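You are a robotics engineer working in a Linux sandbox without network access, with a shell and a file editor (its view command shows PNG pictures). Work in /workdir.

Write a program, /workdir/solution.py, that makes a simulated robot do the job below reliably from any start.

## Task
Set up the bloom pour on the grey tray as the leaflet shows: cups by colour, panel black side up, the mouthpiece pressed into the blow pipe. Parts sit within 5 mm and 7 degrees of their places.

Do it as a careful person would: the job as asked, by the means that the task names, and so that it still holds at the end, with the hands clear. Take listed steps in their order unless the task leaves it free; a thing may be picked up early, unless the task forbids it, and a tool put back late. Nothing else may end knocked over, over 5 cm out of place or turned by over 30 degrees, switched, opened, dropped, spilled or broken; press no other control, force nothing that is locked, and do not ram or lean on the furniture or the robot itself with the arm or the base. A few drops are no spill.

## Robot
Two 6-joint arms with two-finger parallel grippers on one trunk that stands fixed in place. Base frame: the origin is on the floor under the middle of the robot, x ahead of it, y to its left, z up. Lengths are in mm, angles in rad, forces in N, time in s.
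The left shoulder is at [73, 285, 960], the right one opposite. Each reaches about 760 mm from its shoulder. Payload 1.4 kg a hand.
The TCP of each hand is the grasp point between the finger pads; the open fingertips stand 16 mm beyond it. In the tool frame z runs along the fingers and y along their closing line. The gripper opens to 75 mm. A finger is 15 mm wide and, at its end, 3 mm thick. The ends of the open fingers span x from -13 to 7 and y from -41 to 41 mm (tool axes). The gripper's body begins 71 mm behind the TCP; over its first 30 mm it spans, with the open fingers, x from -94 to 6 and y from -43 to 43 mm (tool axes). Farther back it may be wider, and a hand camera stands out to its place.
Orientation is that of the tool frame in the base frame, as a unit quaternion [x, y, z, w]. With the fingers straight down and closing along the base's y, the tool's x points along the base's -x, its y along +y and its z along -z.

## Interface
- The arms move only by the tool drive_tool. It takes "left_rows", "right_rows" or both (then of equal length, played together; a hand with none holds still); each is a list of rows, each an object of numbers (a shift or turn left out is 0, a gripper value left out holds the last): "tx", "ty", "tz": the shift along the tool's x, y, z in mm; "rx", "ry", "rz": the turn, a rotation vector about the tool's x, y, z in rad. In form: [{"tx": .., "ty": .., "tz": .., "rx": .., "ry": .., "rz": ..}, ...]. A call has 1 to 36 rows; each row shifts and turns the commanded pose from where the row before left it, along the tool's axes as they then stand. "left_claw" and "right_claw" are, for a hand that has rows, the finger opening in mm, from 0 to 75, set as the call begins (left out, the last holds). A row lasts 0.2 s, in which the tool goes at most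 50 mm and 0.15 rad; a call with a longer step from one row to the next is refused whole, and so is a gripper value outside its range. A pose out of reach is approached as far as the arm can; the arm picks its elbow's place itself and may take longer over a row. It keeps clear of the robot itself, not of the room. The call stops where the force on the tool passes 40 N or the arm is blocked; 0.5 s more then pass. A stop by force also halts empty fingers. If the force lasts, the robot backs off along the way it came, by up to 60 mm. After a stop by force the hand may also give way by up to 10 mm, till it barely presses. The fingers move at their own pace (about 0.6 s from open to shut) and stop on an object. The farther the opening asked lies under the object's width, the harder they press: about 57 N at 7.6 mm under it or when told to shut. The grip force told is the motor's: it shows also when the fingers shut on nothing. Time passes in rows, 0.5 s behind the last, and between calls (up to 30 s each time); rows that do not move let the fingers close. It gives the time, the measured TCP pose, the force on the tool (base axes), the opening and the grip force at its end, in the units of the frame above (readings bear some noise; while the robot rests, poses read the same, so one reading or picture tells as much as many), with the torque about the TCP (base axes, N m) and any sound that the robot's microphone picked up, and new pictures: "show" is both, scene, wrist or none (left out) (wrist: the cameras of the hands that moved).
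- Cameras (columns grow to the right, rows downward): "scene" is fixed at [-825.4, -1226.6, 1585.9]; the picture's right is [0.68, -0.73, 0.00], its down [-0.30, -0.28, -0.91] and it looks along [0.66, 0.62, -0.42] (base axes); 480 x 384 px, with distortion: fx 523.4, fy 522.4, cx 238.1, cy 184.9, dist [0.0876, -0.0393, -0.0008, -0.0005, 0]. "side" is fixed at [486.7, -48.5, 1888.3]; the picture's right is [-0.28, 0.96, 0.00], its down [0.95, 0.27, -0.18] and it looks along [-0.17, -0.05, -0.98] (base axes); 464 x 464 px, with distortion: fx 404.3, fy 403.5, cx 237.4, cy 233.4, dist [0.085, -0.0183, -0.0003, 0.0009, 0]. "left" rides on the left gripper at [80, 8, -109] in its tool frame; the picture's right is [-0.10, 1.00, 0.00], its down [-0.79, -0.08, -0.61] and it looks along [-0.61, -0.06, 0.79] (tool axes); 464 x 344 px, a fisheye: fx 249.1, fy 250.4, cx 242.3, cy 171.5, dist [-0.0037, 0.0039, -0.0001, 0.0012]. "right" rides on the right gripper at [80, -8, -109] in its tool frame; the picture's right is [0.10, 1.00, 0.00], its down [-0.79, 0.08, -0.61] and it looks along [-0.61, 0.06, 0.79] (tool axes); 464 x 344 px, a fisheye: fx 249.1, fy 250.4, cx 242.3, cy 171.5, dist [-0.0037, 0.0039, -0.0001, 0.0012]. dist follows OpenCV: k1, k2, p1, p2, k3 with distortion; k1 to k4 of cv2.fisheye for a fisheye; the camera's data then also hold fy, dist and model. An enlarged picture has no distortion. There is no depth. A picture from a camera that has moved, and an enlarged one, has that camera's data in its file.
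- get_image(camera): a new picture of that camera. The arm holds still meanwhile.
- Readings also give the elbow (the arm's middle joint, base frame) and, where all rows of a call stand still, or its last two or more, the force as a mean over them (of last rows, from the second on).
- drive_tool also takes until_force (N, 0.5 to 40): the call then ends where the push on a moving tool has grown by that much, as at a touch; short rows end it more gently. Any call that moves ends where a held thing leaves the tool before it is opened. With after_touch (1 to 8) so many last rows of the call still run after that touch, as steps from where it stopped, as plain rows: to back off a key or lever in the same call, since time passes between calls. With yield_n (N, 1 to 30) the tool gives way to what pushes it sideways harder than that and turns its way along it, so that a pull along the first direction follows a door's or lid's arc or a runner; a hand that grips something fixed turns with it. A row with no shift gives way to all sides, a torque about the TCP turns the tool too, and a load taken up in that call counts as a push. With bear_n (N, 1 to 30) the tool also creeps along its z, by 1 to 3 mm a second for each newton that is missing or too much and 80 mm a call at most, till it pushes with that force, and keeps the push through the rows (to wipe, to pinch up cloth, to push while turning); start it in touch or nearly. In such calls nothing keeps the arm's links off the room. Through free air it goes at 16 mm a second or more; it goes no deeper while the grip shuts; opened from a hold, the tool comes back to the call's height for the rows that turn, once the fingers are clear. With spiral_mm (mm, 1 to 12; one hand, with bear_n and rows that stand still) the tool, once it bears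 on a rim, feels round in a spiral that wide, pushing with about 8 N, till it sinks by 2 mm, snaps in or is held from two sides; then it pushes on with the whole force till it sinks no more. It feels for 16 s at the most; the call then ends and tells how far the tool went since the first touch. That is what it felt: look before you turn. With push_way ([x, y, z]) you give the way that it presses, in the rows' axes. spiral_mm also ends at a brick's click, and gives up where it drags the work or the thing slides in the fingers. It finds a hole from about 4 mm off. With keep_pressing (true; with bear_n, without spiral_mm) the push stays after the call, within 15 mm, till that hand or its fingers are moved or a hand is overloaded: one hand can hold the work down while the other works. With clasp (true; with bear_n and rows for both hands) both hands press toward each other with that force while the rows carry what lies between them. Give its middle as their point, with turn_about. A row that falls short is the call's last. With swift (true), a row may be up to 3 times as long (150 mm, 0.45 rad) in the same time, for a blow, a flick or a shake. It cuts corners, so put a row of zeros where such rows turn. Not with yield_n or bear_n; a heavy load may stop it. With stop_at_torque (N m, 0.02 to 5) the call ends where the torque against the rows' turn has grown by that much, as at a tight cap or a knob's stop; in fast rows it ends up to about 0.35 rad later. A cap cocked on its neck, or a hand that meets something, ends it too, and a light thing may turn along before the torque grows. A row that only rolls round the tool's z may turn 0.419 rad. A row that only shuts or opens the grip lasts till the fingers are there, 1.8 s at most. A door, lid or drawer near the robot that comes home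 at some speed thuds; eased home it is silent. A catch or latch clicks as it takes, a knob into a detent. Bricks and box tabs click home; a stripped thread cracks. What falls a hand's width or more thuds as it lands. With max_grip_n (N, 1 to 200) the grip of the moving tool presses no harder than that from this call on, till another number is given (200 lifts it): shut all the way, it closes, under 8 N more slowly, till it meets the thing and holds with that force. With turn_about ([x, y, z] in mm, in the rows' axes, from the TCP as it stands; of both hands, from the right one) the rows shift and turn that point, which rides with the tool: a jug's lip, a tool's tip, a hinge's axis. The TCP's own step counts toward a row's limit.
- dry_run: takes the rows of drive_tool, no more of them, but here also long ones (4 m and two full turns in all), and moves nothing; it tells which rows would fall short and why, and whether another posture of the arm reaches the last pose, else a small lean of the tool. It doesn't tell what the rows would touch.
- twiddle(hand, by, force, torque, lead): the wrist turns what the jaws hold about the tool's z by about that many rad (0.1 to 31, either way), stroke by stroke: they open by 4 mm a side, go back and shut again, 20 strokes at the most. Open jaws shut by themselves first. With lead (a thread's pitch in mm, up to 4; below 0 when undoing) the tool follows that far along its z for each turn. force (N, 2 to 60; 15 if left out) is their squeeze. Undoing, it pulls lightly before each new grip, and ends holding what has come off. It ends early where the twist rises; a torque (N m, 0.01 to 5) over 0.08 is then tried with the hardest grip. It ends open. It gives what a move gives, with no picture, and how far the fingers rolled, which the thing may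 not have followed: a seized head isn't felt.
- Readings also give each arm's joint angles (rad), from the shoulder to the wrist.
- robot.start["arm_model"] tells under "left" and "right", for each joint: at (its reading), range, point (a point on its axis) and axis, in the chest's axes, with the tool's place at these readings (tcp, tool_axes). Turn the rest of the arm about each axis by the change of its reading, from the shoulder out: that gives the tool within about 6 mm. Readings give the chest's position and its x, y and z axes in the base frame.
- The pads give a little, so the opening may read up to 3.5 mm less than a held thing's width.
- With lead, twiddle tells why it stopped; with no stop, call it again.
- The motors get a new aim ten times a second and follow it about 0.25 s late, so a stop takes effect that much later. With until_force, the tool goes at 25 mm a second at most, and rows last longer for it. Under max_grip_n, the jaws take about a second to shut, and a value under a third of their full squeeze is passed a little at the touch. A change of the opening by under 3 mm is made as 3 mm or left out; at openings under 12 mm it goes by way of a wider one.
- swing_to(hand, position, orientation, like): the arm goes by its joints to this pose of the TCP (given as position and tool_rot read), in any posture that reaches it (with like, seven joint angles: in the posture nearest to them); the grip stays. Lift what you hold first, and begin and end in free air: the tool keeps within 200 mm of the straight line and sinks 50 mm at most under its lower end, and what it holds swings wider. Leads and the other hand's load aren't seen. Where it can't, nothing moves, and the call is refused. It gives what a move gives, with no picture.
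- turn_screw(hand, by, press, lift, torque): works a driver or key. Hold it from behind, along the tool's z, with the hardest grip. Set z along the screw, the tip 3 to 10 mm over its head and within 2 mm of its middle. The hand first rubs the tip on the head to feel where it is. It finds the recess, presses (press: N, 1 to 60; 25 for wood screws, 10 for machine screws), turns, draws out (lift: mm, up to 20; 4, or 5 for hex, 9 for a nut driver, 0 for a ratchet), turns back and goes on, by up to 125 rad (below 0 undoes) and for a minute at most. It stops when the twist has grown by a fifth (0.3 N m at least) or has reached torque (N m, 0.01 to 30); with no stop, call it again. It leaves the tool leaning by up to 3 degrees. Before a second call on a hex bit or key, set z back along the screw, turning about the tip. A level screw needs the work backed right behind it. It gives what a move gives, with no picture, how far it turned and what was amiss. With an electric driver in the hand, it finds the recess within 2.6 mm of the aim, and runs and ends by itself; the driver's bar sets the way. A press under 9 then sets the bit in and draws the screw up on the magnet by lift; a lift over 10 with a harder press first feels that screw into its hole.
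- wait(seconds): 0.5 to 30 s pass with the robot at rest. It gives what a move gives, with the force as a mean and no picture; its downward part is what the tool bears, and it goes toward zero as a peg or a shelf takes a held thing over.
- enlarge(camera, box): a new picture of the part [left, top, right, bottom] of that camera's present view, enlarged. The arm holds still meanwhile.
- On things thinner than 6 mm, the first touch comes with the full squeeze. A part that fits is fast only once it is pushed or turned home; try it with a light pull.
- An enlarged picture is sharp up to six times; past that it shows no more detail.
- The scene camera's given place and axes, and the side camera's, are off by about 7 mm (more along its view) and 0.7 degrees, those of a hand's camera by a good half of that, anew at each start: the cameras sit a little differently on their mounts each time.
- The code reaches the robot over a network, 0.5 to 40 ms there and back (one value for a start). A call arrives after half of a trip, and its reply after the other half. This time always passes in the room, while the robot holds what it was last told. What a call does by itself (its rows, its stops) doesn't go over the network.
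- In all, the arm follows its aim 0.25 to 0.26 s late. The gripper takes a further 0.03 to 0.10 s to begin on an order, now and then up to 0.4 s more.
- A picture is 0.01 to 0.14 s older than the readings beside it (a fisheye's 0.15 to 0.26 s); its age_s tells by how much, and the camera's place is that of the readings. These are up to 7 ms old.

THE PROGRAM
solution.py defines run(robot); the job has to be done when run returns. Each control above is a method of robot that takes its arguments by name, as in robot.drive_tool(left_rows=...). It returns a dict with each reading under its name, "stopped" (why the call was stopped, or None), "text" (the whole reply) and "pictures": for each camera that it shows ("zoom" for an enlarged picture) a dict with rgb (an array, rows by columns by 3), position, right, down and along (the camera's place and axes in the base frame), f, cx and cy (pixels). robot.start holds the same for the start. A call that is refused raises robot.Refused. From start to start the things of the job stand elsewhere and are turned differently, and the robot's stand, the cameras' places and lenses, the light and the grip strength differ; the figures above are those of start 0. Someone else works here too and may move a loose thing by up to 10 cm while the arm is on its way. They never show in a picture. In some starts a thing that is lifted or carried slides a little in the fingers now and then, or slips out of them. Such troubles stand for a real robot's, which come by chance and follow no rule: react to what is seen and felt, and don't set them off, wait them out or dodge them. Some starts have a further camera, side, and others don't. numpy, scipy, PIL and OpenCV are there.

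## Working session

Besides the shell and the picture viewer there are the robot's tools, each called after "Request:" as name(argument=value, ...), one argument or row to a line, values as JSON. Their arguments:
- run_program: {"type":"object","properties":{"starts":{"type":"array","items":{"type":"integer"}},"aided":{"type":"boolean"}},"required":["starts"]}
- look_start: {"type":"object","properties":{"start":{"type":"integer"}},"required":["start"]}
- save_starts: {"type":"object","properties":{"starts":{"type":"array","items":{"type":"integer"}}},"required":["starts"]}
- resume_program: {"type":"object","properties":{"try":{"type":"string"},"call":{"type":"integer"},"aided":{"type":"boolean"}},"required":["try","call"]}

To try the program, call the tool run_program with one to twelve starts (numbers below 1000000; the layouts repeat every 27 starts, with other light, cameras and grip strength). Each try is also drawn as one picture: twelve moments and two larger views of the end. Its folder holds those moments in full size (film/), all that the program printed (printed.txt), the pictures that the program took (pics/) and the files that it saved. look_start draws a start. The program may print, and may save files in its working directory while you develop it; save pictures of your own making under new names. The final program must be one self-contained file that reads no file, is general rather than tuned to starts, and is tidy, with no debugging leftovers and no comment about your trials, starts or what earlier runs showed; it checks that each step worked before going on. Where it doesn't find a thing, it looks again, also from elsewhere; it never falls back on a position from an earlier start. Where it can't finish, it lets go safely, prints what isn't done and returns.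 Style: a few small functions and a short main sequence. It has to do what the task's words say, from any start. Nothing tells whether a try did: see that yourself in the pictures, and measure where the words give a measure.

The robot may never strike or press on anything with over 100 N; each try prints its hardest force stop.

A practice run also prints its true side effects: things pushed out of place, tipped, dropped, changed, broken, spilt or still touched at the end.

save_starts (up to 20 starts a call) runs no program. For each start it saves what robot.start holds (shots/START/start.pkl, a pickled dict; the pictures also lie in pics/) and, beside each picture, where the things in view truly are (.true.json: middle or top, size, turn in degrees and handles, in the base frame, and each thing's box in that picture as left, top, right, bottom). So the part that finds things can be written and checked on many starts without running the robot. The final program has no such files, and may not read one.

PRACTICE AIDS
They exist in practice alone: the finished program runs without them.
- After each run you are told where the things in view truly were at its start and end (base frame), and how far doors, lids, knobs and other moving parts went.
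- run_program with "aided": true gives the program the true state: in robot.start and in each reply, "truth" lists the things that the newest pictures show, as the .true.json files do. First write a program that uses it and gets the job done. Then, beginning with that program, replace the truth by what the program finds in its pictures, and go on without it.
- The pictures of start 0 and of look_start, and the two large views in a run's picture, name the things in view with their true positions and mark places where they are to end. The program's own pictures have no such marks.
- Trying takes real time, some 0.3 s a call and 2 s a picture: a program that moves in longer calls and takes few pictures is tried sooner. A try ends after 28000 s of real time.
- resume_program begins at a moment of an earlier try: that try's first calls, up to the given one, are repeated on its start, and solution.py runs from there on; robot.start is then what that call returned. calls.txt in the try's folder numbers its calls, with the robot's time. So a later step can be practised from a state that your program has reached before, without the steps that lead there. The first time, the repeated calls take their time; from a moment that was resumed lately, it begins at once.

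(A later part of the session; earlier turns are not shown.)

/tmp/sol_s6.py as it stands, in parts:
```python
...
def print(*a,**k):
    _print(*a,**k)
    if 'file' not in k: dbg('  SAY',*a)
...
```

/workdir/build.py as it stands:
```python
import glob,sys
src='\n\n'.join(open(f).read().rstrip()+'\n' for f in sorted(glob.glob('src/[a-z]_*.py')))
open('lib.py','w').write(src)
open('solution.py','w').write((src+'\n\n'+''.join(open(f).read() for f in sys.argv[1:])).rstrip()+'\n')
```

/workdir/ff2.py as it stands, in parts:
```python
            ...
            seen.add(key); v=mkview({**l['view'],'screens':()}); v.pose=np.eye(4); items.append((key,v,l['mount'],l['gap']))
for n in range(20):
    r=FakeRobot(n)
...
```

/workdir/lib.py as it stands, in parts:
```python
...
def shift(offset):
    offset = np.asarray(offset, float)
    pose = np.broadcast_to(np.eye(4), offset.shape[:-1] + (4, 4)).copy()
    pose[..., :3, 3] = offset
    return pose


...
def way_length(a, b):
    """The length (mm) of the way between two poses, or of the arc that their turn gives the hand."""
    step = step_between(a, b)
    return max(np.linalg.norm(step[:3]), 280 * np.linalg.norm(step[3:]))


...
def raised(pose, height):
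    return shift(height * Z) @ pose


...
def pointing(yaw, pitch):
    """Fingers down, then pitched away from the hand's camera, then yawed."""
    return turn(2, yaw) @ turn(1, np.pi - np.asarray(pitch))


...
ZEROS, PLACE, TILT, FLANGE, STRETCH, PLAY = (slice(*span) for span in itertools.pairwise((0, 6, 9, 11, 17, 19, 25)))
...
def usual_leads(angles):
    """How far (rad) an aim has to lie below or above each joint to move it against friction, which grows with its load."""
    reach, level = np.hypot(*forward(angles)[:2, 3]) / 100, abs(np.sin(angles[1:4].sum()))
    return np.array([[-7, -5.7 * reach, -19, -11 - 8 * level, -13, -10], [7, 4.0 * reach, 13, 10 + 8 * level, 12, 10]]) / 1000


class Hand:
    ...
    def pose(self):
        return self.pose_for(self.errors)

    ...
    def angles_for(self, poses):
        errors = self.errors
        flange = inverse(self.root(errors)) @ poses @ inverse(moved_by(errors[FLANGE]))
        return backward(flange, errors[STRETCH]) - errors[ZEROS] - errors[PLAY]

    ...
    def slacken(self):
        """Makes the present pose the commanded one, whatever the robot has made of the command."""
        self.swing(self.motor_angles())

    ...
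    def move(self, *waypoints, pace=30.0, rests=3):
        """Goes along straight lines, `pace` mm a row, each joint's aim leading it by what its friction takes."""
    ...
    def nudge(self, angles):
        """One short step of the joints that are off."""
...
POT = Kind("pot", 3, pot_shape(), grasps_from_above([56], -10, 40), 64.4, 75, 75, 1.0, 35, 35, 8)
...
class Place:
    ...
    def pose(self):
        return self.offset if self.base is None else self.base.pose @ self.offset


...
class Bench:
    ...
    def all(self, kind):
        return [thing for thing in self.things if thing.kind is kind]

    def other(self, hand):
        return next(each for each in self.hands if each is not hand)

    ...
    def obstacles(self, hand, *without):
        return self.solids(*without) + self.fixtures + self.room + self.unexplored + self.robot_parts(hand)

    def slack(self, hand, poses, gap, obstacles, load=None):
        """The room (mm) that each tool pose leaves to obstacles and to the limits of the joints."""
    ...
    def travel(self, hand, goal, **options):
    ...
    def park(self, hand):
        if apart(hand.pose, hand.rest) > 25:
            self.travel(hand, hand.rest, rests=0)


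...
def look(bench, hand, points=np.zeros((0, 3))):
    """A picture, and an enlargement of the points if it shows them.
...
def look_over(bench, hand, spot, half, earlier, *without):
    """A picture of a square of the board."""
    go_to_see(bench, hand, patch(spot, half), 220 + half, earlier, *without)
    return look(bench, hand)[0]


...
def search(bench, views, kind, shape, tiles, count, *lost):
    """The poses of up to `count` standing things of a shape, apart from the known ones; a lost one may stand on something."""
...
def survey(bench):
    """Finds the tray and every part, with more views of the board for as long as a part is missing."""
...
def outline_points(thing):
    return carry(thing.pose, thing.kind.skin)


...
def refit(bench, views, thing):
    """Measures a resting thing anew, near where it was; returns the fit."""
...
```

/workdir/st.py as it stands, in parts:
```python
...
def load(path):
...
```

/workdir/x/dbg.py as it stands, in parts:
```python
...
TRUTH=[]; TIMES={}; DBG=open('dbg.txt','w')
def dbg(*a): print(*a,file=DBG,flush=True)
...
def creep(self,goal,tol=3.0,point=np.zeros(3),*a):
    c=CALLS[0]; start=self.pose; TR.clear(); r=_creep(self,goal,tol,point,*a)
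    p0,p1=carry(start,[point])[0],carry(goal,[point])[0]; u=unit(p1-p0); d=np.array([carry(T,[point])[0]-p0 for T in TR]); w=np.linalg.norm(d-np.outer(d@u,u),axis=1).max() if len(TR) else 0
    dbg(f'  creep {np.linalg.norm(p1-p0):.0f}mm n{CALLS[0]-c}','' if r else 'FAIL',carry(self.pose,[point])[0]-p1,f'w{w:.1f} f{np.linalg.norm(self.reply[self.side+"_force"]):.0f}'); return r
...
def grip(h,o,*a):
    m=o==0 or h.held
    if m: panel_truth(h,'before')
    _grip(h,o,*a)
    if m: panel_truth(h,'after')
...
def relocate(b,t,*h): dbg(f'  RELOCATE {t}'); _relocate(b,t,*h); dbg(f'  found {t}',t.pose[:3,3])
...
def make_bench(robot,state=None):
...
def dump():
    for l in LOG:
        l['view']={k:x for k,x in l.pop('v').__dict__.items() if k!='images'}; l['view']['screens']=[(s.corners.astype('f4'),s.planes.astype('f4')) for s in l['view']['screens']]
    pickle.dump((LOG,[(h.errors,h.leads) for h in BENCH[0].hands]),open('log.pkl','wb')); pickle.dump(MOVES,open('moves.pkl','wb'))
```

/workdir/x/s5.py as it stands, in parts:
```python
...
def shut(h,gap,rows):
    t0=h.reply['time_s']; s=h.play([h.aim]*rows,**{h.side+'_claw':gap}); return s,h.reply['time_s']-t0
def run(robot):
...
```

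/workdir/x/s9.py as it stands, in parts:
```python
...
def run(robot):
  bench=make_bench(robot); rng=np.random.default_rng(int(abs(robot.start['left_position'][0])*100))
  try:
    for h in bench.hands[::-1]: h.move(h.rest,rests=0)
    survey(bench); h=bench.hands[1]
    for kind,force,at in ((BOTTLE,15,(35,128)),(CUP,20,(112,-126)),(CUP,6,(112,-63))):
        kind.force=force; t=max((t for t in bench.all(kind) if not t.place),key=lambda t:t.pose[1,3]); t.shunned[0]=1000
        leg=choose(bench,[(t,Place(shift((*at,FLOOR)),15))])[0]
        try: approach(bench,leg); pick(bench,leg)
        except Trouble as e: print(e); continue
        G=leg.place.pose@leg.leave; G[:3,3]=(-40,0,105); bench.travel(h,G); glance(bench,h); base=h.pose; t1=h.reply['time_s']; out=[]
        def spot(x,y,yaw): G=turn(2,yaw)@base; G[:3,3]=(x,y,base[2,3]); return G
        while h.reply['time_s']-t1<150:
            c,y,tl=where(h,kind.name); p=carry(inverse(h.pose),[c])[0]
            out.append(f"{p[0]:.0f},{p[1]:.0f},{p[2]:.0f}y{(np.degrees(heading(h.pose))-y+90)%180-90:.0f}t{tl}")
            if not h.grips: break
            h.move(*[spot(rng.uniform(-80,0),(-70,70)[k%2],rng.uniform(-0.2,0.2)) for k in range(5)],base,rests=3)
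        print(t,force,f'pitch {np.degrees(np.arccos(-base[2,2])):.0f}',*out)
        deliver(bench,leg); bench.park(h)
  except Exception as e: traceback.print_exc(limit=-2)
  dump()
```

```bash
cd /workdir && cat runs/0[4-6]*/dbg.txt | awk '$1=="grip" && $2>0 {d=$4-$2; n++; if (d>0.75||d<-0.45) print $2,$4,$5} END{print n}' | sort | uniq -c | sort -rn | head -30 | tr '\n' ';'; echo; cat runs/049_*/dbg.txt | grep "^  C" | python -c "
import sys,re,collections
T=collections.defaultdict(list)
for l in sys.stdin:
    m=re.search(r'([\d.]+)r(\d)z(\d+):(\d+)(S?)\(([\d.]+)\)>(\d+)/([\d.]+),([\d.]+)',l)
    g,r,z,q,s,dt,q2,g1,g2=m.groups(); g=float(g)
    T[round(g%1,1),r].append(f'{dt}{s}:{float(g1)-int(q)/75-g:.1f}')
for k in sorted(T): print(k,dict(collections.Counter(T[k])))
"
```

```text
     11 62 61.5 0.1N;     10 75 74.5 0.1N;      5 75 74.5 0.0N;      3 62 61.5 0.0N;      2 75 74.5 0.2N;      2 68 67.5 0.0N;      2 66 65.1 0.1N;      2 66 65.0 0.1N;      2 66 65.0 0.0N;      2 66 64.9 0.1N;      1 75 74.5 0.5N;      1 75 74.5 0.3N;      1 75 74.1 0.1N;      1 68 67.5 0.1N;      1 68 67.4 0.0N;      1 66 65.5 0.1N;      1 66 65.3 1.1N;      1 66 65.1 0.2N;      1 65 65.9 0.2N;      1 65 63.8 1.8N;      1 65 63.6 2.6N;      1 62 63.6 8.6N;      1 62 62.8 2.8N;      1 62 61.5 0.2N;      1 56 55.4 0.0N;      1 32 31.5 0.0N;      1 22 21.4 0.1N;      1 1051;
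(0.0, '1') {'1.7S:-0.4': 2, '0.9:0.2': 2, '1.9S:0.1': 2, '0.9:0.0': 5, '0.9:-0.1': 3, '1.0:-0.0': 3, '0.8:-0.1': 1, '0.9:0.1': 7, '1.0:0.2': 1, '1.8S:0.0': 1, '0.7:-0.1': 1, '1.6S:-0.5': 1, '0.9:-0.0': 2, '1.3:0.1': 1, '1.9S:-0.3': 1, '0.8:0.1': 1, '1.0:0.0': 3, '1.0:-0.1': 2, '0.7:0.1': 1, '1.1:0.1': 1, '1.1:-0.1': 1, '1.1:0.0': 1, '0.7:0.0': 1, '1.9S:-0.2': 1}
(0.0, '3') {'1.3:0.1': 10, '1.9S:-0.2': 1, '2.0S:-0.1': 1, '1.3:0.3': 1, '1.3:0.0': 6, '1.3:0.2': 4, '1.5:0.1': 1, '1.6:0.0': 1, '1.5:-1.8': 1, '1.8S:-0.0': 2, '1.4:-0.1': 2, '1.7S:-0.1': 1, '1.1:0.1': 6, '1.3:-0.1': 3, '1.4:0.0': 4, '1.1:0.2': 1, '1.3:-0.0': 2, '1.1:-0.0': 1, '2.0S:-0.3': 1, '1.9S:-0.1': 2, '1.7S:0.0': 1, '2.0S:-0.0': 1, '1.9S:0.0': 1, '2.1S:-0.1': 2, '1.8S:0.0': 1, '2.3S:-0.1': 3, '2.0S:-0.2': 1, '1.4:0.1': 2, '1.3:-0.2': 1, '1.4:-0.0': 4, '2.1S:0.1': 1, '1.1:0.0': 1, '1.7S:-0.8': 1, '1.1:-0.1': 1}
(0.4, '1') {'1.7S:-0.2': 2, '1.8S:-0.3': 4, '1.0:-0.4': 2, '1.7S:-0.3': 3, '1.7S:-0.4': 1, '0.7:-0.4': 2, '0.7:-2.4': 1, '1.7S:-0.1': 1, '0.7:-0.2': 1, '0.9:-0.4': 3, '1.6S:-0.4': 1, '1.9S:-0.4': 2, '1.8S:-0.6': 1, '1.7S:-0.5': 2, '1.0:-0.5': 1, '1.7S:-1.6': 1, '2.1S:-0.3': 1, '1.7S:-1.3': 1, '1.8S:-1.7': 1, '1.8S:-0.7': 1, '1.9S:-0.3': 1, '0.7:-0.3': 1, '0.9:-0.5': 1}
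(0.4, '3') {'1.6S:-0.4': 2, '1.8S:-0.2': 1, '1.4:-0.4': 2, '1.7S:-0.3': 4, '1.7S:-0.1': 1, '1.8S:-0.1': 1, '1.9S:-0.2': 1, '1.3:-0.4': 2, '1.8S:-0.5': 2, '1.7S:0.1': 1, '1.9S:-0.5': 1, '1.7S:-0.2': 1, '1.8S:-0.3': 2, '2.1S:1.1': 1, '1.5:-1.7': 1, '1.4:-0.5': 1, '1.7S:-0.4': 2, '1.3:-0.3': 1, '1.3:-0.5': 1, '1.5:-0.1': 1}
(0.7, '1') {'1.7S:-1.6': 1, '1.6S:-1.6': 1, '1.7S:-1.7': 1, '2.2S:-0.4': 1, '1.8S:0.3': 1, '1.7:1.0': 1, '2.3S:-7.9': 1, '1.6S:-1.8': 3, '1.7S:-1.4': 1, '1.7S:-1.5': 1, '1.6S:-1.4': 1, '1.7S:-1.8': 1, '1.5S:-1.4': 1, '1.9S:-1.1': 1, '1.9S:0.3': 1, '1.7S:-1.9': 1, '1.7S:-1.1': 1, '0.9:-0.3': 1, '1.8S:-0.9': 2, '1.7S:-2.0': 1, '2.2S:-0.9': 1, '1.8S:-1.1': 2, '2.2S:-1.3': 1, '1.1:0.1': 1, '1.8S:-1.0': 1, '1.9S:-0.6': 1, '1.6S:-1.7': 1, '1.6S:0.1': 1, '0.7:-2.3': 1, '0.7:-2.2': 1}
(0.7, '3') {'1.7S:-1.7': 2, '1.6S:-1.8': 3, '1.7S:-1.5': 1, '1.6S:-1.5': 1, '1.8S:-1.6': 1, '1.7S:0.3': 1, '1.8S:0.3': 1, '2.0:1.0': 1, '1.9S:-0.8': 2, '1.9S:-0.9': 2, '2.3S:0.2': 1, '1.6:1.0': 2, '1.6S:-1.7': 1, '1.8S:-1.1': 3, '1.7S:-1.8': 1, '1.7S:-1.1': 1, '2.0S:-0.9': 1, '1.5:-2.0': 1, '1.5:0.3': 1, '1.8S:-1.3': 2, '1.8S:-1.0': 1}
```

```bash
cd /workdir && cat > x/s10.py <<'EOF'
exec_s5=None
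CR=[]
def true_pot(h,t):
    o=np.r_[np.round((np.array([47.7,73.1])-BENCH[0].hands[1].errors[PLACE][:2])/50)*50+(342.3,-3.1),729]
    return min((x for x in TRUTH if 'pot' in x['name']),key=lambda x:np.linalg.norm(t.pose[:3,3]+o-x['centre']))
def pose_for(bench,h,t,rel,pitch,z):
    y0=true_pot(h,t)['yaw']+rel
    T=np.array([shift(t.pose[:3,3]*(1,1,0)+z*Z)@pointing(np.radians(y0+k),np.radians(pitch)) for k in range(0,360,30)])
    ok=np.minimum(bench.slack(h,T,75,bench.obstacles(h,t)),bench.slack(h,raised(T,35),75,bench.obstacles(h,t)))
    return T[np.argmax(ok-2*np.abs(h.angles_for(T)[:,5])-3*np.array([way_length(h.pose,x) for x in T])/280)]
def series(robot,h,gap,span,sg,**k):
    S=h.side; t0=robot.dry_run(**{S+'_rows':[{}]}).get('time_s',h.reply['time_s'])
    r=robot.drive_tool(**{S+'_rows':[{'tz':0.6*sg}],S+'_claw':gap},**k); out=[]; st=r['stopped']
    while True:
        if 'crack' in r['text']: CR.append(1)
        if S+'_finger_gap' not in r: print('no readings',r.keys(),r['text'][:300]); raise SystemExit
        out.append((round(r['time_s']-t0,2),r[S+'_finger_gap'],r[S+'_grasp_force']))
        if r['time_s']-t0>span or len(out)>60: break
        time.sleep(0.04); r=robot.dry_run(**{S+'_rows':[{}]})
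    h.reply=robot.wait(seconds=0.5); CR.extend([1]*('crack' in h.reply['text']))
    return st,out
def run(robot):
  bench=make_bench(robot); rng=np.random.default_rng(int(abs(robot.start['left_position'][0])*100)); R=[]
  try:
    h=bench.hands[0]
    for g in (64,75,63.7,75,64.4,63,62,75): print(g,series(robot,h,g,1.5,1)[1][::3])
    for h in bench.hands[::-1]: h.slacken(); h.move(h.rest,rests=0)
    survey(bench); T1=time.time()
    for k,t in enumerate(sorted(bench.all(POT),key=lambda t:-t.pose[1,3])):
      h=bench.hands[0 if t.pose[1,3]>0 else 1]; bench.park(bench.other(h)); h.grip(75); CR.clear()
      try:
        look_over(bench,h,t.pose[:2,3],60,[])
        while not CR and time.time()-T1<(k+1)*SPAN:
          rel,pitch,gap0=CONDS[rng.integers(len(CONDS))]
          bench.travel(h,raised(pose_for(bench,h,t,rel,pitch,56),30))
          if not refit(bench,look(bench,h,outline_points(t)),t).good: relocate(bench,t); continue
          T=pose_for(bench,h,t,rel,pitch,56)
          if way_length(h.pose,raised(T,30))>30: continue
          h.creep(raised(T,22)); h.creep(T,1.5)
          for rep in range(8):
            gap=gap0+(0,0,-0.3)[rng.integers(3)]
            h.nudge(h.angles_for(T@shift(Y*(-1)**rep*0.8))); h.leads=0.75*usual_leads(h.angles); h.slacken()
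            st,out=series(robot,h,gap,2.2,(-1)**rep); R.append((k,rel,pitch,gap,st,out,bool(CR))); h.grip(75)
            if CR: print('CRACK',gap); break
          h.creep(raised(T,30))
      except Trouble as e: print(repr(e))
  except (Exception,SystemExit) as e: traceback.print_exc(limit=-2)
  pickle.dump(R,open('R.pkl','wb')); print(len(R))
SPAN=150
CONDS=[(15,0,64),(0,0,65),(15,10,64),(0,10,64),(8,0,64)]
EOF
python build.py x/dbg.py x/s10.py
```

```text
(no output)
```

Request:
run_program(
  starts=[14,2],
  aided=true,
)

```text
start 14: the program ran to its end; ended at 1 s after 3 calls; force stops 0; side effects: none; picture: runs/067_start14/film.png
truly, at the start (base frame, mm): stand pot middle [542.0, 387.0, 759.0], turned -130.0 degrees; stand pot middle [542.0, 512.0, 759.0], turned 180.0 degrees; primed oval panel middle [367.0, 452.0, 787.0], turned -90.0 degrees; mixing stick middle [583.0, -45.0, 794.0], turned 0.0 degrees; lidded black paint cup middle [392.0, -158.0, 754.0], turned -90.0 degrees; lidded white paint cup middle [307.0, -250.0, 754.0], turned 138.0 degrees; stand pot middle [487.0, -150.0, 759.0], turned -80.0 degrees; lidded pink paint cup middle [317.0, -158.0, 754.0], turned -90.0 degrees; mixing stick middle [583.0, -168.0, 794.0], turned 0.0 degrees; mixing stick middle [583.0, -86.0, 794.0], turned 0.0 degrees; lidded yellow paint cup middle [317.0, -78.0, 754.0], turned -90.0 degrees; mixing stick middle [583.0, -209.0, 794.0], turned 0.0 degrees; lidded purple paint cup middle [392.0, -78.0, 754.0], turned -90.0 degrees; activator bottle middle [421.0, -260.0, 771.0], turned -168.0 degrees; short blow pipe middle [477.0, -245.0, 802.0], turned 180.0 degrees; mixing stick middle [583.0, -127.0, 794.0], turned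 0.0 degrees
truly, at the end (base frame, mm): stand pot middle [542.0, 387.0, 759.0], turned -130.0 degrees; stand pot middle [542.0, 512.0, 759.0], turned 180.0 degrees; primed oval panel middle [367.0, 452.0, 787.0], turned -90.0 degrees; mixing stick middle [583.0, -45.0, 794.0], turned 0.0 degrees; lidded black paint cup middle [392.0, -158.0, 754.0], turned -90.0 degrees; lidded white paint cup middle [307.0, -250.0, 754.0], turned 138.0 degrees; stand pot middle [487.0, -150.0, 759.0], turned -80.0 degrees; lidded pink paint cup middle [317.0, -158.0, 754.0], turned -90.0 degrees; mixing stick middle [583.0, -168.0, 794.0], turned 0.0 degrees; mixing stick middle [583.0, -86.0, 794.0], turned 0.0 degrees; lidded yellow paint cup middle [317.0, -78.0, 754.0], turned -90.0 degrees; mixing stick middle [583.0, -209.0, 794.0], turned 0.0 degrees; lidded purple paint cup middle [392.0, -78.0, 754.0], turned -90.0 degrees; activator bottle middle [421.0, -260.0, 771.0], turned -168.0 degrees; short blow pipe middle [477.0, -245.0, 802.0], turned 180.0 degrees; mixing stick middle [583.0, -127.0, 794.0], turned 0.0 degrees
no readings dict_keys(['stopped', 'text', 'every row is in reach', 'truth', 'pictures']) every row is in reach
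Traceback (most recent call last):
  File "solution.py", line 2072, in run
    for g in (64,75,63.7,75,64.4,63,62,75): print(g,series(robot,h,g,1.5,1)[1][::3])
                                                    ~~~~~~^^^^^^^^^^^^^^^^^
  File "solution.py", line 2062, in series
    if S+'_finger_gap' not in r: print('no readings',r.keys(),r['text'][:300]); raise SystemExit
                                                                                ^^^^^^^^^^^^^^^^
SystemExit
0

start 2: the program ran to its end; ended at 1 s after 3 calls; force stops 0; side effects: none; picture: runs/067_start2/film.png
truly, at the start (base frame, mm): stand pot middle [442.0, 287.0, 759.0], turned -130.0 degrees; stand pot middle [442.0, 412.0, 759.0], turned 180.0 degrees; primed oval panel middle [267.0, 352.0, 787.0], turned -90.0 degrees; mixing stick middle [483.0, -145.0, 794.0], turned 0.0 degrees; lidded black paint cup middle [292.0, -258.0, 754.0], turned -90.0 degrees; lidded white paint cup middle [217.0, -338.0, 754.0], turned -90.0 degrees; stand pot middle [387.0, -250.0, 759.0], turned -80.0 degrees; lidded pink paint cup middle [195.0, -246.0, 754.0], turned -167.0 degrees; mixing stick middle [483.0, -268.0, 794.0], turned 0.0 degrees; mixing stick middle [483.0, -186.0, 794.0], turned 0.0 degrees; lidded yellow paint cup middle [217.0, -178.0, 754.0], turned -90.0 degrees; mixing stick middle [483.0, -309.0, 794.0], turned 0.0 degrees; lidded purple paint cup middle [292.0, -178.0, 754.0], turned -90.0 degrees; activator bottle middle [322.0, -367.0, 771.0], turned -68.0 degrees; short blow pipe middle [377.0, -345.0, 802.0], turned 180.0 degrees; mixing stick middle [483.0, -227.0, 794.0], turned 0.0 degrees
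truly, at the end (base frame, mm): stand pot middle [442.0, 287.0, 759.0], turned -130.0 degrees; stand pot middle [442.0, 412.0, 759.0], turned 180.0 degrees; primed oval panel middle [267.0, 352.0, 787.0], turned -90.0 degrees; mixing stick middle [483.0, -145.0, 794.0], turned 0.0 degrees; lidded black paint cup middle [292.0, -258.0, 754.0], turned -90.0 degrees; lidded white paint cup middle [217.0, -338.0, 754.0], turned -90.0 degrees; stand pot middle [387.0, -250.0, 759.0], turned -80.0 degrees; lidded pink paint cup middle [195.0, -246.0, 754.0], turned -167.0 degrees; mixing stick middle [483.0, -268.0, 794.0], turned 0.0 degrees; mixing stick middle [483.0, -186.0, 794.0], turned 0.0 degrees; lidded yellow paint cup middle [217.0, -178.0, 754.0], turned -90.0 degrees; mixing stick middle [483.0, -309.0, 794.0], turned 0.0 degrees; lidded purple paint cup middle [292.0, -178.0, 754.0], turned -90.0 degrees; activator bottle middle [322.0, -367.0, 771.0], turned -68.0 degrees; short blow pipe middle [377.0, -345.0, 802.0], turned 180.0 degrees; mixing stick middle [483.0, -227.0, 794.0], turned 0.0 degrees
no readings dict_keys(['stopped', 'text', 'every row is in reach', 'truth', 'pictures']) every row is in reach
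Traceback (most recent call last):
  File "solution.py", line 2072, in run
    for g in (64,75,63.7,75,64.4,63,62,75): print(g,series(robot,h,g,1.5,1)[1][::3])
                                                    ~~~~~~^^^^^^^^^^^^^^^^^
  File "solution.py", line 2062, in series
    if S+'_finger_gap' not in r: print('no readings',r.keys(),r['text'][:300]); raise SystemExit
                                                                                ^^^^^^^^^^^^^^^^
SystemExit
0
```

```bash
cd /workdir && python - <<'EOF'
s=open('x/s10.py').read()
s=s.replace("t0=robot.dry_run(**{S+'_rows':[{}]}).get('time_s',h.reply['time_s'])","t0=h.reply['time_s']")
s=s.replace("time.sleep(0.04); r=robot.dry_run(**{S+'_rows':[{}]})","time.sleep(0.07); r=robot.get_image(camera=S)")
s=s.replace("if r['time_s']-t0>span or len(out)>60: break","if r['time_s']-t0>span or len(out)>13: break")
s=s.replace("for g in (64,75,63.7,75,64.4,63,62,75): print(g,series(robot,h,g,1.5,1)[1][::3])","for g in (64,75,63.7,75): dbg(g,series(robot,h,g,1.5,1)[1])")
s=s.replace("(0,0,-0.3)[rng.integers(3)]","(0,-0.3)[rng.integers(2)]").replace("range(8)","range(5)").replace("SPAN=150","SPAN=170")
open('x/s10.py','w').write(s)
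EOF
python build.py x/dbg.py x/s10.py
```

```text
(no output)
```

Request:
run_program(
  starts=[14,2],
  aided=true,
)

```text
start 14: the program ran to its end; ended at 1 s after 2 calls; force stops 0; side effects: none; picture: runs/068_start14/film.png
truly, at the start (base frame, mm): stand pot middle [542.0, 387.0, 759.0], turned -130.0 degrees; stand pot middle [542.0, 512.0, 759.0], turned 180.0 degrees; primed oval panel middle [367.0, 452.0, 787.0], turned -90.0 degrees; mixing stick middle [583.0, -45.0, 794.0], turned 0.0 degrees; lidded black paint cup middle [392.0, -158.0, 754.0], turned -90.0 degrees; lidded white paint cup middle [307.0, -250.0, 754.0], turned 138.0 degrees; stand pot middle [487.0, -150.0, 759.0], turned -80.0 degrees; lidded pink paint cup middle [317.0, -158.0, 754.0], turned -90.0 degrees; mixing stick middle [583.0, -168.0, 794.0], turned 0.0 degrees; mixing stick middle [583.0, -86.0, 794.0], turned 0.0 degrees; lidded yellow paint cup middle [317.0, -78.0, 754.0], turned -90.0 degrees; mixing stick middle [583.0, -209.0, 794.0], turned 0.0 degrees; lidded purple paint cup middle [392.0, -78.0, 754.0], turned -90.0 degrees; activator bottle middle [421.0, -260.0, 771.0], turned -168.0 degrees; short blow pipe middle [477.0, -245.0, 802.0], turned 180.0 degrees; mixing stick middle [583.0, -127.0, 794.0], turned 0.0 degrees
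truly, at the end (base frame, mm): stand pot middle [542.0, 387.0, 759.0], turned -130.0 degrees; stand pot middle [542.0, 512.0, 759.0], turned 180.0 degrees; primed oval panel middle [367.0, 452.0, 787.0], turned -90.0 degrees; mixing stick middle [583.0, -45.0, 794.0], turned 0.0 degrees; lidded black paint cup middle [392.0, -158.0, 754.0], turned -90.0 degrees; lidded white paint cup middle [307.0, -250.0, 754.0], turned 138.0 degrees; stand pot middle [487.0, -150.0, 759.0], turned -80.0 degrees; lidded pink paint cup middle [317.0, -158.0, 754.0], turned -90.0 degrees; mixing stick middle [583.0, -168.0, 794.0], turned 0.0 degrees; mixing stick middle [583.0, -86.0, 794.0], turned 0.0 degrees; lidded yellow paint cup middle [317.0, -78.0, 754.0], turned -90.0 degrees; mixing stick middle [583.0, -209.0, 794.0], turned 0.0 degrees; lidded purple paint cup middle [392.0, -78.0, 754.0], turned -90.0 degrees; activator bottle middle [421.0, -260.0, 771.0], turned -168.0 degrees; short blow pipe middle [477.0, -245.0, 802.0], turned 180.0 degrees; mixing stick middle [583.0, -127.0, 794.0], turned 0.0 degrees
no readings dict_keys(['stopped', 'text', 'taken', 'truth', 'pictures']) taken
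Traceback (most recent call last):
  File "solution.py", line 2072, in run
    for g in (64,75,63.7,75): dbg(g,series(robot,h,g,1.5,1)[1])
                                    ~~~~~~^^^^^^^^^^^^^^^^^
  File "solution.py", line 2062, in series
    if S+'_finger_gap' not in r: print('no readings',r.keys(),r['text'][:300]); raise SystemExit
                                                                                ^^^^^^^^^^^^^^^^
SystemExit
0

start 2: the program ran to its end; ended at 1 s after 2 calls; force stops 0; side effects: none; picture: runs/068_start2/film.png
truly, at the start (base frame, mm): stand pot middle [442.0, 287.0, 759.0], turned -130.0 degrees; stand pot middle [442.0, 412.0, 759.0], turned 180.0 degrees; primed oval panel middle [267.0, 352.0, 787.0], turned -90.0 degrees; mixing stick middle [483.0, -145.0, 794.0], turned 0.0 degrees; lidded black paint cup middle [292.0, -258.0, 754.0], turned -90.0 degrees; lidded white paint cup middle [217.0, -338.0, 754.0], turned -90.0 degrees; stand pot middle [387.0, -250.0, 759.0], turned -80.0 degrees; lidded pink paint cup middle [195.0, -246.0, 754.0], turned -167.0 degrees; mixing stick middle [483.0, -268.0, 794.0], turned 0.0 degrees; mixing stick middle [483.0, -186.0, 794.0], turned 0.0 degrees; lidded yellow paint cup middle [217.0, -178.0, 754.0], turned -90.0 degrees; mixing stick middle [483.0, -309.0, 794.0], turned 0.0 degrees; lidded purple paint cup middle [292.0, -178.0, 754.0], turned -90.0 degrees; activator bottle middle [322.0, -367.0, 771.0], turned -68.0 degrees; short blow pipe middle [377.0, -345.0, 802.0], turned 180.0 degrees; mixing stick middle [483.0, -227.0, 794.0], turned 0.0 degrees
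truly, at the end (base frame, mm): stand pot middle [442.0, 287.0, 759.0], turned -130.0 degrees; stand pot middle [442.0, 412.0, 759.0], turned 180.0 degrees; primed oval panel middle [267.0, 352.0, 787.0], turned -90.0 degrees; mixing stick middle [483.0, -145.0, 794.0], turned 0.0 degrees; lidded black paint cup middle [292.0, -258.0, 754.0], turned -90.0 degrees; lidded white paint cup middle [217.0, -338.0, 754.0], turned -90.0 degrees; stand pot middle [387.0, -250.0, 759.0], turned -80.0 degrees; lidded pink paint cup middle [195.0, -246.0, 754.0], turned -167.0 degrees; mixing stick middle [483.0, -268.0, 794.0], turned 0.0 degrees; mixing stick middle [483.0, -186.0, 794.0], turned 0.0 degrees; lidded yellow paint cup middle [217.0, -178.0, 754.0], turned -90.0 degrees; mixing stick middle [483.0, -309.0, 794.0], turned 0.0 degrees; lidded purple paint cup middle [292.0, -178.0, 754.0], turned -90.0 degrees; activator bottle middle [322.0, -367.0, 771.0], turned -68.0 degrees; short blow pipe middle [377.0, -345.0, 802.0], turned 180.0 degrees; mixing stick middle [483.0, -227.0, 794.0], turned 0.0 degrees
no readings dict_keys(['stopped', 'text', 'taken', 'truth', 'pictures']) taken
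Traceback (most recent call last):
  File "solution.py", line 2072, in run
    for g in (64,75,63.7,75): dbg(g,series(robot,h,g,1.5,1)[1])
                                    ~~~~~~^^^^^^^^^^^^^^^^^
  File "solution.py", line 2062, in series
    if S+'_finger_gap' not in r: print('no readings',r.keys(),r['text'][:300]); raise SystemExit
                                                                                ^^^^^^^^^^^^^^^^
SystemExit
0
```

```bash
cd /workdir; grep -E "^(64|75|63.7) " runs/068_start14/dbg.txt | cut -c1-200; python - <<'EOF'
import pickle
for n in (14,2):
    for k,rel,pitch,gap,st,out,cr in pickle.load(open(f'/workdir/runs/068_start{n}/R.pkl','rb')):
        s=[]; 
        for t,g,f in out:
            if not s or abs(g-last[0])>0.35 or abs(f-last[1])>0.7: s.append(f'{t:.1f}:{g}/{f}'); last=(g,f)
        print(rel,pitch,gap,'S' if st else '',' '.join(s),'CRACK' if cr else '')
EOF
```

```text
(no output)
```

```bash
cd /workdir && cat runs/049_*/dbg.txt | grep "^  C" | python -c "
import sys,re,collections
T=collections.defaultdict(list)
for l in sys.stdin:
    m=re.search(r'C (\d+) (\d+) ([\d.]+)r(\d)z(\d+):(\d+)(S?)\(([\d.]+)\)>(\d+)/([\d.]+),([\d.]+)',l)
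    rel,p,g,r,z,q,s,dt,q2,g1,g2=m.groups(); g=float(g)
    if g%1==0: T[rel,p,g].append(f'{s}{q}>{q2}')
for k in sorted(T): print(k,' '.join(sorted(T[k])))
"; sed -n '/^def run(robot)/,$p' runs/051_start0/solution.py | tail -32 | cut -c1-250; cat runs/051_start{2,5}/printed.txt | cut -c1-700
```

```text
('0', '0', 65.0) 10>12 11>14 12>12 12>2 15>15 15>21 16>17 16>19 19>15 20>24 21>23 23>18 23>25 24>23 25>20 28>23 5>0 5>2 8>10 8>12 9>4 S12>13 S13>12 S14>11 S15>8 S17>18 S1>5 S23>30 S7>11 S7>7 S7>9 S8>11 S8>6 S9>8
('15', '0', 64.0) 10>2 12>12 12>17 13>12 15>10 15>11 3>5 3>5 4>10 5>8 6>0 6>6 6>8 7>11 S10>11 S10>9 S11>13 S12>13 S13>9 S13>9 S4>7 S4>8 S5>10 S6>5
('15', '0', 65.0) 11>10 12>9 13>13 14>15 17>16 7>4 8>7 S12>4 S5>5 S6>7 S7>12
('15', '20', 64.0) 0>5 10>9 10>9 12>2 12>4 12>9 15>11 15>18 16>12 16>13 16>15 16>18 16>18 16>19 16>19 17>16 19>13 19>20 20>18 20>19 20>25 21>18 22>26 23>25 25>15 30>26 3>4 4>3 8>5 8>9
('8', '0', 64.0) 10>12 11>9 12>15 12>16 12>17 14>10 15>14 18>17 19>14 19>18 1>6 23>19 25>24 3>0 6>11 6>15 6>8 S25>25
  try:
    for h in bench.hands[::-1]: h.move(h.rest,rests=0)
    survey(bench); T1=time.time(); n=0
    for k,t in enumerate(sorted(bench.all(POT),key=lambda t:abs(t.pose[1,3]-200))[:2]):
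      h=bench.hands[0]; h.grip(75)
      try:
        while time.time()-T1<SPAN:
          rel=(0,15)[n%2]; n+=1
          look_over(bench,h,t.pose[:2,3],60,[])
          if not refit(bench,look(bench,h,outline_points(t)),t).good: relocate(bench,t); continue
          T=pose_for(bench,h,t,rel,0,56); bench.travel(h,raised(T,35)); refit(bench,look(bench,h,outline_points(t)),t)
          T=pose_for(bench,h,t,rel,0,56); h.creep(raised(T,25)); h.creep(T,1.5); take_hold(h,POT,T)
          h.held,h.hold,t.steady=t,inverse(h.pose)@t.pose,False
          if not h.grips: h.held=None; h.grip(75); h.creep(raised(T,30)); continue
          h.creep(raised(T,35)); glance(bench,h); base=h.pose; out=[rel_state(h)]
          for rep in range(24):
            goal=base@turn(2,rng.uniform(-0.6,0.6)); goal[:3,3]=(rng.uniform(-60,40),(-70,90)[rep%2],rng.uniform(95,150))
            if bench.slack(h,goal[None],64,bench.obstacles(h,t))[0]<12: continue
            try: bench.travel(h,goal)
            except NoWay: continue
            except Trouble as e: out.append('LOST')
            out.append(rel_state(h)); TAB[rel]=TAB.get(rel,0)+np.array([1,not h.grips])
            if not h.grips: break
          dbg('  E',rel,*out); print(rel,len(out)-1,out[0],*out[-3:])
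          if h.grips:
            goal=base.copy(); goal[:3,3]=(-40,20,91); bench.travel(h,goal); h.creep(raised(goal,-30)); bench.follow_loads(); t.put(upright(t.pose)); let_go(bench,h,h,75,h.pose)
          else:
            bench.follow_loads(); h.grip(75); h.held=None; relocate(bench,t)
      except (Trouble,Lost) as e: print(repr(e)); bench.unexplored=[]
  except Exception as e: traceback.print_exc(limit=-2)
  print({k:v.tolist() for k,v in TAB.items()}); dump()
SPAN=700
0 19 2,-0,25y-0t0q1.6 1,0,26y0t0q1.9 0,-0,25y-0t1q2.3 1,1,25y-0t1q2.2
{0: [19, 0]}
0 22 1,-0,27y-0t0q2.6 1,0,25y-0t0q3.1 2,-0,26y0t0q3.0 2,0,27y1t1q2.5
{0: [22, 0]}
```

```bash
cd /workdir && python - <<'EOF'
s=open('x/s10.py').read()
a=s.index('def series'); b=s.index('def run')
s=s[:a]+'''def shut(robot,h,gap,rows,**k):
    t0=h.reply['time_s']; h.reply=r=robot.drive_tool(**{h.side+'_rows':rows,h.side+'_claw':float(gap)},**k)
    if 'crack' in r['text']: CR.append(1)
    return gap,round(r['time_s']-t0,2),bool(r['stopped']),h.gap,h.squeeze
'''+s[b:]
s=s.replace("    for g in (64,75,63.7,75): dbg(g,series(robot,h,g,1.5,1)[1])\n","")
a=s.index('          for rep in range(5)'); b=s.index('          h.creep(raised(T,30))\n      except')
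s=s[:a]+'''          base=h.angles_for(T)
          for rep in range(30):
            mode='ABCD'[rng.integers(4)]; kw=({},{'max_grip_n':200})[rng.integers(2)]
            if rep%3==0: h.nudge(h.angles_for(T@shift(Y*rng.uniform(-1.5,1.5)))); h.leads=0.75*usual_leads(h.angles); h.slacken()
            out=[]; still=[{}]*3
            if mode=='B': out.append(shut(robot,h,gap0+4,still[:1],**kw))
            out.append(shut(robot,h,gap0-2*(mode=='C'),[{'rz':0.004},{'rz':-0.004},{'rz':0.002},{'rz':-0.002}] if mode=='D' else still,**kw))
            out.append(shut(robot,h,75,still[:1],**kw)); R.append((k,rel,pitch,mode,bool(kw),out,bool(CR)))
            if CR: print('CRACK',R[-1]); break
'''+s[b:]
s=s.replace("SPAN=170","SPAN=330")
open('x/s10.py','w').write(s)
EOF
python build.py x/dbg.py x/s10.py; cat > an10.py <<'EOF'
import pickle,glob,sys,collections,numpy as np
T=collections.defaultdict(list)
for f in sum((glob.glob(f'runs/{r}_*/R.pkl') for r in sys.argv[1:]),[]):
    for k,rel,pitch,mode,kw,out,cr in pickle.load(open(f,'rb')):
        g,dt,s,gap,F=out[-2]; T[mode,kw].append((dt,s,gap-F/7.5-g,F,cr))
for k in sorted(T):
    a=np.array(T[k],float); odd=np.abs(a[:,2])>0.75
    print(k,len(a),'S',int(a[:,1].sum()),'F',a[:,3].mean().round(1),'cr',int(a[:,4].sum()),'odd',odd.sum(),' '.join(f'{d:.1f}{"S"*int(s)}:{o:.1f}/{F:.0f}' for d,s,o,F,c in a[odd][:12]))
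EOF
```

```text
(no output)
```

Request:
run_program(
  starts=[14,2,5,9],
  aided=true,
)

```text
start 14: the program ran to its end; ended at 182 s after 125 calls; force stops 0; side effects: bs pot1 broken; bs pot2 broken; picture: runs/069_start14/film.png
truly, at the start (base frame, mm): stand pot middle [542.0, 387.0, 759.0], turned -130.0 degrees; stand pot middle [542.0, 512.0, 759.0], turned 180.0 degrees; primed oval panel middle [367.0, 452.0, 787.0], turned -90.0 degrees; mixing stick middle [583.0, -45.0, 794.0], turned 0.0 degrees; lidded black paint cup middle [392.0, -158.0, 754.0], turned -90.0 degrees; lidded white paint cup middle [307.0, -250.0, 754.0], turned 138.0 degrees; stand pot middle [487.0, -150.0, 759.0], turned -80.0 degrees; lidded pink paint cup middle [317.0, -158.0, 754.0], turned -90.0 degrees; mixing stick middle [583.0, -168.0, 794.0], turned 0.0 degrees; mixing stick middle [583.0, -86.0, 794.0], turned 0.0 degrees; lidded yellow paint cup middle [317.0, -78.0, 754.0], turned -90.0 degrees; mixing stick middle [583.0, -209.0, 794.0], turned 0.0 degrees; lidded purple paint cup middle [392.0, -78.0, 754.0], turned -90.0 degrees; activator bottle middle [421.0, -260.0, 771.0], turned -168.0 degrees; short blow pipe middle [477.0, -245.0, 802.0], turned 180.0 degrees; mixing stick middle [583.0, -127.0, 794.0], turned 0.0 degrees
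truly, at the end (base frame, mm): stand pot middle [541.0, 387.0, 759.0], turned -130.0 degrees; stand pot middle [542.0, 512.0, 759.0], turned 180.0 degrees; primed oval panel middle [367.0, 452.0, 787.0], turned -90.0 degrees; mixing stick middle [583.0, -45.0, 794.0], turned 0.0 degrees; lidded black paint cup middle [392.0, -158.0, 754.0], turned -90.0 degrees; lidded white paint cup middle [307.0, -250.0, 754.0], turned 138.0 degrees; stand pot middle [487.0, -150.0, 759.0], turned -80.0 degrees; lidded pink paint cup middle [317.0, -158.0, 754.0], turned -90.0 degrees; mixing stick middle [583.0, -168.0, 794.0], turned 0.0 degrees; mixing stick middle [583.0, -86.0, 794.0], turned 0.0 degrees; lidded yellow paint cup middle [317.0, -78.0, 754.0], turned -90.0 degrees; mixing stick middle [583.0, -209.0, 794.0], turned 0.0 degrees; lidded purple paint cup middle [392.0, -78.0, 754.0], turned -90.0 degrees; activator bottle middle [421.0, -260.0, 771.0], turned -168.0 degrees; short blow pipe middle [477.0, -245.0, 802.0], turned 180.0 degrees; mixing stick middle [583.0, -127.0, 794.0], turned 0.0 degrees
NoWay('the left arm finds no free way')
CRACK (1, 15, 0, 'B', True, [(68, 0.9, False, 68.0, 0.2), (64, 0.9, True, 63.6, 0.0), (75, 0.9, False, 74.7, 0.0)], True)
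CRACK (2, 0, 10, 'B', False, [(68, 0.9, False, 68.0, 0.1), (64, 1.1, True, 63.6, 0.7), (75, 0.7, False, 74.7, 0.0)], True)
4

start 2: the program ran to its end; ended at 1232 s after 1143 calls; force stops 0; side effects: bs pot2 broken; picture: runs/069_start2/film.png
truly, at the start (base frame, mm): stand pot middle [442.0, 287.0, 759.0], turned -130.0 degrees; stand pot middle [442.0, 412.0, 759.0], turned 180.0 degrees; primed oval panel middle [267.0, 352.0, 787.0], turned -90.0 degrees; mixing stick middle [483.0, -145.0, 794.0], turned 0.0 degrees; lidded black paint cup middle [292.0, -258.0, 754.0], turned -90.0 degrees; lidded white paint cup middle [217.0, -338.0, 754.0], turned -90.0 degrees; stand pot middle [387.0, -250.0, 759.0], turned -80.0 degrees; lidded pink paint cup middle [195.0, -246.0, 754.0], turned -167.0 degrees; mixing stick middle [483.0, -268.0, 794.0], turned 0.0 degrees; mixing stick middle [483.0, -186.0, 794.0], turned 0.0 degrees; lidded yellow paint cup middle [217.0, -178.0, 754.0], turned -90.0 degrees; mixing stick middle [483.0, -309.0, 794.0], turned 0.0 degrees; lidded purple paint cup middle [292.0, -178.0, 754.0], turned -90.0 degrees; activator bottle middle [322.0, -367.0, 771.0], turned -68.0 degrees; short blow pipe middle [377.0, -345.0, 802.0], turned 180.0 degrees; mixing stick middle [483.0, -227.0, 794.0], turned 0.0 degrees
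truly, at the end (base frame, mm): stand pot middle [441.0, 286.0, 759.0], turned -130.0 degrees; stand pot middle [441.0, 411.0, 759.0], turned -179.0 degrees; primed oval panel middle [267.0, 352.0, 787.0], turned -90.0 degrees; mixing stick middle [484.0, -145.0, 794.0], turned 0.0 degrees; lidded black paint cup middle [292.0, -258.0, 754.0], turned -90.0 degrees; lidded white paint cup middle [217.0, -338.0, 754.0], turned -90.0 degrees; stand pot middle [385.0, -251.0, 759.0], turned -85.0 degrees; lidded pink paint cup middle [195.0, -246.0, 754.0], turned -167.0 degrees; mixing stick middle [484.0, -268.0, 794.0], turned 0.0 degrees; mixing stick middle [484.0, -186.0, 794.0], turned 0.0 degrees; lidded yellow paint cup middle [217.0, -178.0, 754.0], turned -90.0 degrees; mixing stick middle [484.0, -309.0, 794.0], turned 0.0 degrees; lidded purple paint cup middle [292.0, -178.0, 754.0], turned -90.0 degrees; activator bottle middle [322.0, -367.0, 771.0], turned -68.0 degrees; short blow pipe middle [377.0, -345.0, 802.0], turned 180.0 degrees; mixing stick middle [484.0, -227.0, 794.0], turned 0.0 degrees
CRACK (2, 0, 10, 'B', True, [(68, 0.9, False, 68.0, 0.7), (64, 0.8, True, 64.4, 0.1), (75, 0.8, False, 75.0, 0.0)], True)
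301

start 5: the program ran to its end; ended at 1382 s after 1271 calls; force stops 0; side effects: bs pot1 broken; picture: runs/069_start5/film.png
truly, at the start (base frame, mm): stand pot middle [427.0, 244.0, 759.0], turned 14.0 degrees; stand pot middle [442.0, 362.0, 759.0], turned 180.0 degrees; primed oval panel middle [267.0, 302.0, 787.0], turned -90.0 degrees; mixing stick middle [483.0, -195.0, 794.0], turned 0.0 degrees; lidded black paint cup middle [292.0, -308.0, 754.0], turned -90.0 degrees; lidded white paint cup middle [213.0, -409.0, 754.0], turned -137.0 degrees; stand pot middle [387.0, -300.0, 759.0], turned -80.0 degrees; lidded pink paint cup middle [217.0, -308.0, 754.0], turned -90.0 degrees; mixing stick middle [483.0, -318.0, 794.0], turned 0.0 degrees; mixing stick middle [483.0, -236.0, 794.0], turned 0.0 degrees; lidded yellow paint cup middle [217.0, -228.0, 754.0], turned -90.0 degrees; mixing stick middle [483.0, -359.0, 794.0], turned 0.0 degrees; lidded purple paint cup middle [292.0, -228.0, 754.0], turned -90.0 degrees; activator bottle middle [291.0, -404.0, 771.0], turned -168.0 degrees; short blow pipe middle [377.0, -395.0, 802.0], turned -180.0 degrees; mixing stick middle [483.0, -277.0, 794.0], turned 0.0 degrees
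truly, at the end (base frame, mm): stand pot middle [427.0, 245.0, 759.0], turned 14.0 degrees; stand pot middle [441.0, 362.0, 759.0], turned -180.0 degrees; primed oval panel middle [267.0, 302.0, 787.0], turned -90.0 degrees; mixing stick middle [484.0, -195.0, 794.0], turned 0.0 degrees; lidded black paint cup middle [292.0, -308.0, 754.0], turned -90.0 degrees; lidded white paint cup middle [213.0, -409.0, 754.0], turned -137.0 degrees; stand pot middle [377.0, -300.0, 759.0], turned -87.0 degrees; lidded pink paint cup middle [217.0, -308.0, 754.0], turned -90.0 degrees; mixing stick middle [484.0, -318.0, 794.0], turned 0.0 degrees; mixing stick middle [484.0, -236.0, 794.0], turned 0.0 degrees; lidded yellow paint cup middle [217.0, -228.0, 754.0], turned -90.0 degrees; mixing stick middle [484.0, -359.0, 794.0], turned 0.0 degrees; lidded purple paint cup middle [292.0, -228.0, 754.0], turned -90.0 degrees; activator bottle middle [291.0, -404.0, 771.0], turned -168.0 degrees; short blow pipe middle [377.0, -395.0, 802.0], turned -180.0 degrees; mixing stick middle [484.0, -278.0, 794.0], turned 0.0 degrees
CRACK (1, 0, 10, 'B', False, [(68, 0.7, False, 68.1, 0.3), (64, 0.9, True, 64.3, 0.0), (75, 0.7, False, 75.0, 0.0)], True)
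305

start 9: the program ran to its end; ended at 1436 s after 1375 calls; force stops 0; side effects: none; picture: runs/069_start9/film.png
truly, at the start (base frame, mm): stand pot middle [541.0, 294.0, 759.0], turned -89.0 degrees; stand pot middle [492.0, 412.0, 759.0], turned 180.0 degrees; primed oval panel middle [317.0, 352.0, 787.0], turned -90.0 degrees; mixing stick middle [533.0, -145.0, 794.0], turned 0.0 degrees; lidded black paint cup middle [342.0, -258.0, 754.0], turned -90.0 degrees; lidded white paint cup middle [267.0, -338.0, 754.0], turned -90.0 degrees; stand pot middle [437.0, -250.0, 759.0], turned -80.0 degrees; lidded pink paint cup middle [267.0, -258.0, 754.0], turned -90.0 degrees; mixing stick middle [533.0, -268.0, 794.0], turned 0.0 degrees; mixing stick middle [533.0, -186.0, 794.0], turned 0.0 degrees; lidded yellow paint cup middle [267.0, -178.0, 754.0], turned -90.0 degrees; mixing stick middle [533.0, -309.0, 794.0], turned 0.0 degrees; lidded purple paint cup middle [342.0, -178.0, 754.0], turned -90.0 degrees; activator bottle middle [334.0, -327.0, 771.0], turned -96.0 degrees; short blow pipe middle [427.0, -345.0, 802.0], turned 180.0 degrees; mixing stick middle [533.0, -227.0, 794.0], turned 0.0 degrees
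truly, at the end (base frame, mm): stand pot middle [541.0, 294.0, 759.0], turned -88.0 degrees; stand pot middle [490.0, 411.0, 759.0], turned -178.0 degrees; primed oval panel middle [317.0, 352.0, 787.0], turned -90.0 degrees; mixing stick middle [534.0, -145.0, 794.0], turned 0.0 degrees; lidded black paint cup middle [342.0, -258.0, 754.0], turned -90.0 degrees; lidded white paint cup middle [267.0, -338.0, 754.0], turned -90.0 degrees; stand pot middle [431.0, -252.0, 759.0], turned -90.0 degrees; lidded pink paint cup middle [267.0, -258.0, 754.0], turned -90.0 degrees; mixing stick middle [534.0, -268.0, 794.0], turned 0.0 degrees; mixing stick middle [534.0, -186.0, 794.0], turned 0.0 degrees; lidded yellow paint cup middle [267.0, -178.0, 754.0], turned -90.0 degrees; mixing stick middle [534.0, -309.0, 794.0], turned 0.0 degrees; lidded purple paint cup middle [342.0, -178.0, 754.0], turned -90.0 degrees; activator bottle middle [334.0, -327.0, 771.0], turned -96.0 degrees; short blow pipe middle [427.0, -345.0, 802.0], turned 180.0 degrees; mixing stick middle [534.0, -227.0, 794.0], turned 0.0 degrees
NoWay('the left arm cannot reach')
360
```

```bash
cd /workdir; python an10.py 069
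```

```text
('A', False) 111 S 28 F 1.1 cr 0 odd 0 
('A', True) 117 S 30 F 1.1 cr 0 odd 0 
('B', False) 122 S 22 F 1.1 cr 2 odd 4 0.8S:-1.3/3 0.8S:-1.7/4 0.9S:-1.1/2 1.0S:-1.1/4
('B', True) 113 S 27 F 1.1 cr 2 odd 3 0.8S:-1.6/4 0.9S:-1.8/4 0.8S:-1.3/2
('C', False) 125 S 5 F 2.5 cr 0 odd 0 
('C', True) 120 S 7 F 2.4 cr 0 odd 1 1.2S:-1.0/3
('D', False) 119 S 23 F 1.1 cr 0 odd 0 
('D', True) 143 S 32 F 1.2 cr 0 odd 0 
```

```bash
cd /workdir && python - <<'EOF'
s=open('x/s10.py').read()
a=s.index("            mode='ABCD'"); b=s.index("            if CR: print('CRACK'")
s=s[:a]+'''            mode=('E','EB','EB','EF','EF')[rng.integers(5)]; kw={'max_grip_n':200}
            if rep%3==0: h.nudge(h.angles_for(T@shift(Y*rng.uniform(-1.5,1.5)))); h.leads=0.75*usual_leads(h.angles); h.slacken()
            out=[]; still=[{}]*3
            if mode=='EB': out.append(shut(robot,h,gap0+4,still[:1],**kw))
            out.append(shut(robot,h,gap0-0.3*(mode=='EF'),[{'rz':0.004*(-1)**rep}],**kw))
            h.reply=r=robot.wait(seconds=0.8); CR.extend([1]*('crack' in r['text'])); out.append((*out[-1][:3],h.gap,h.squeeze))
            out.append(shut(robot,h,75,still[:1],**kw)); R.append((k,rel,pitch,mode,bool(kw),out,bool(CR)))
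'''+s[b:]
s=s.replace("SPAN=330","SPAN=130").replace("range(30)","range(20)").replace("CONDS=[(15,0,64),(0,0,65),(15,10,64),(0,10,64),(8,0,64)]","CONDS=[(15,0,64),(0,0,65),(0,10,64),(0,10,64)]")
open('x/s10.py','w').write(s)
EOF
python build.py x/dbg.py x/s10.py
```

```text
(no output)
```

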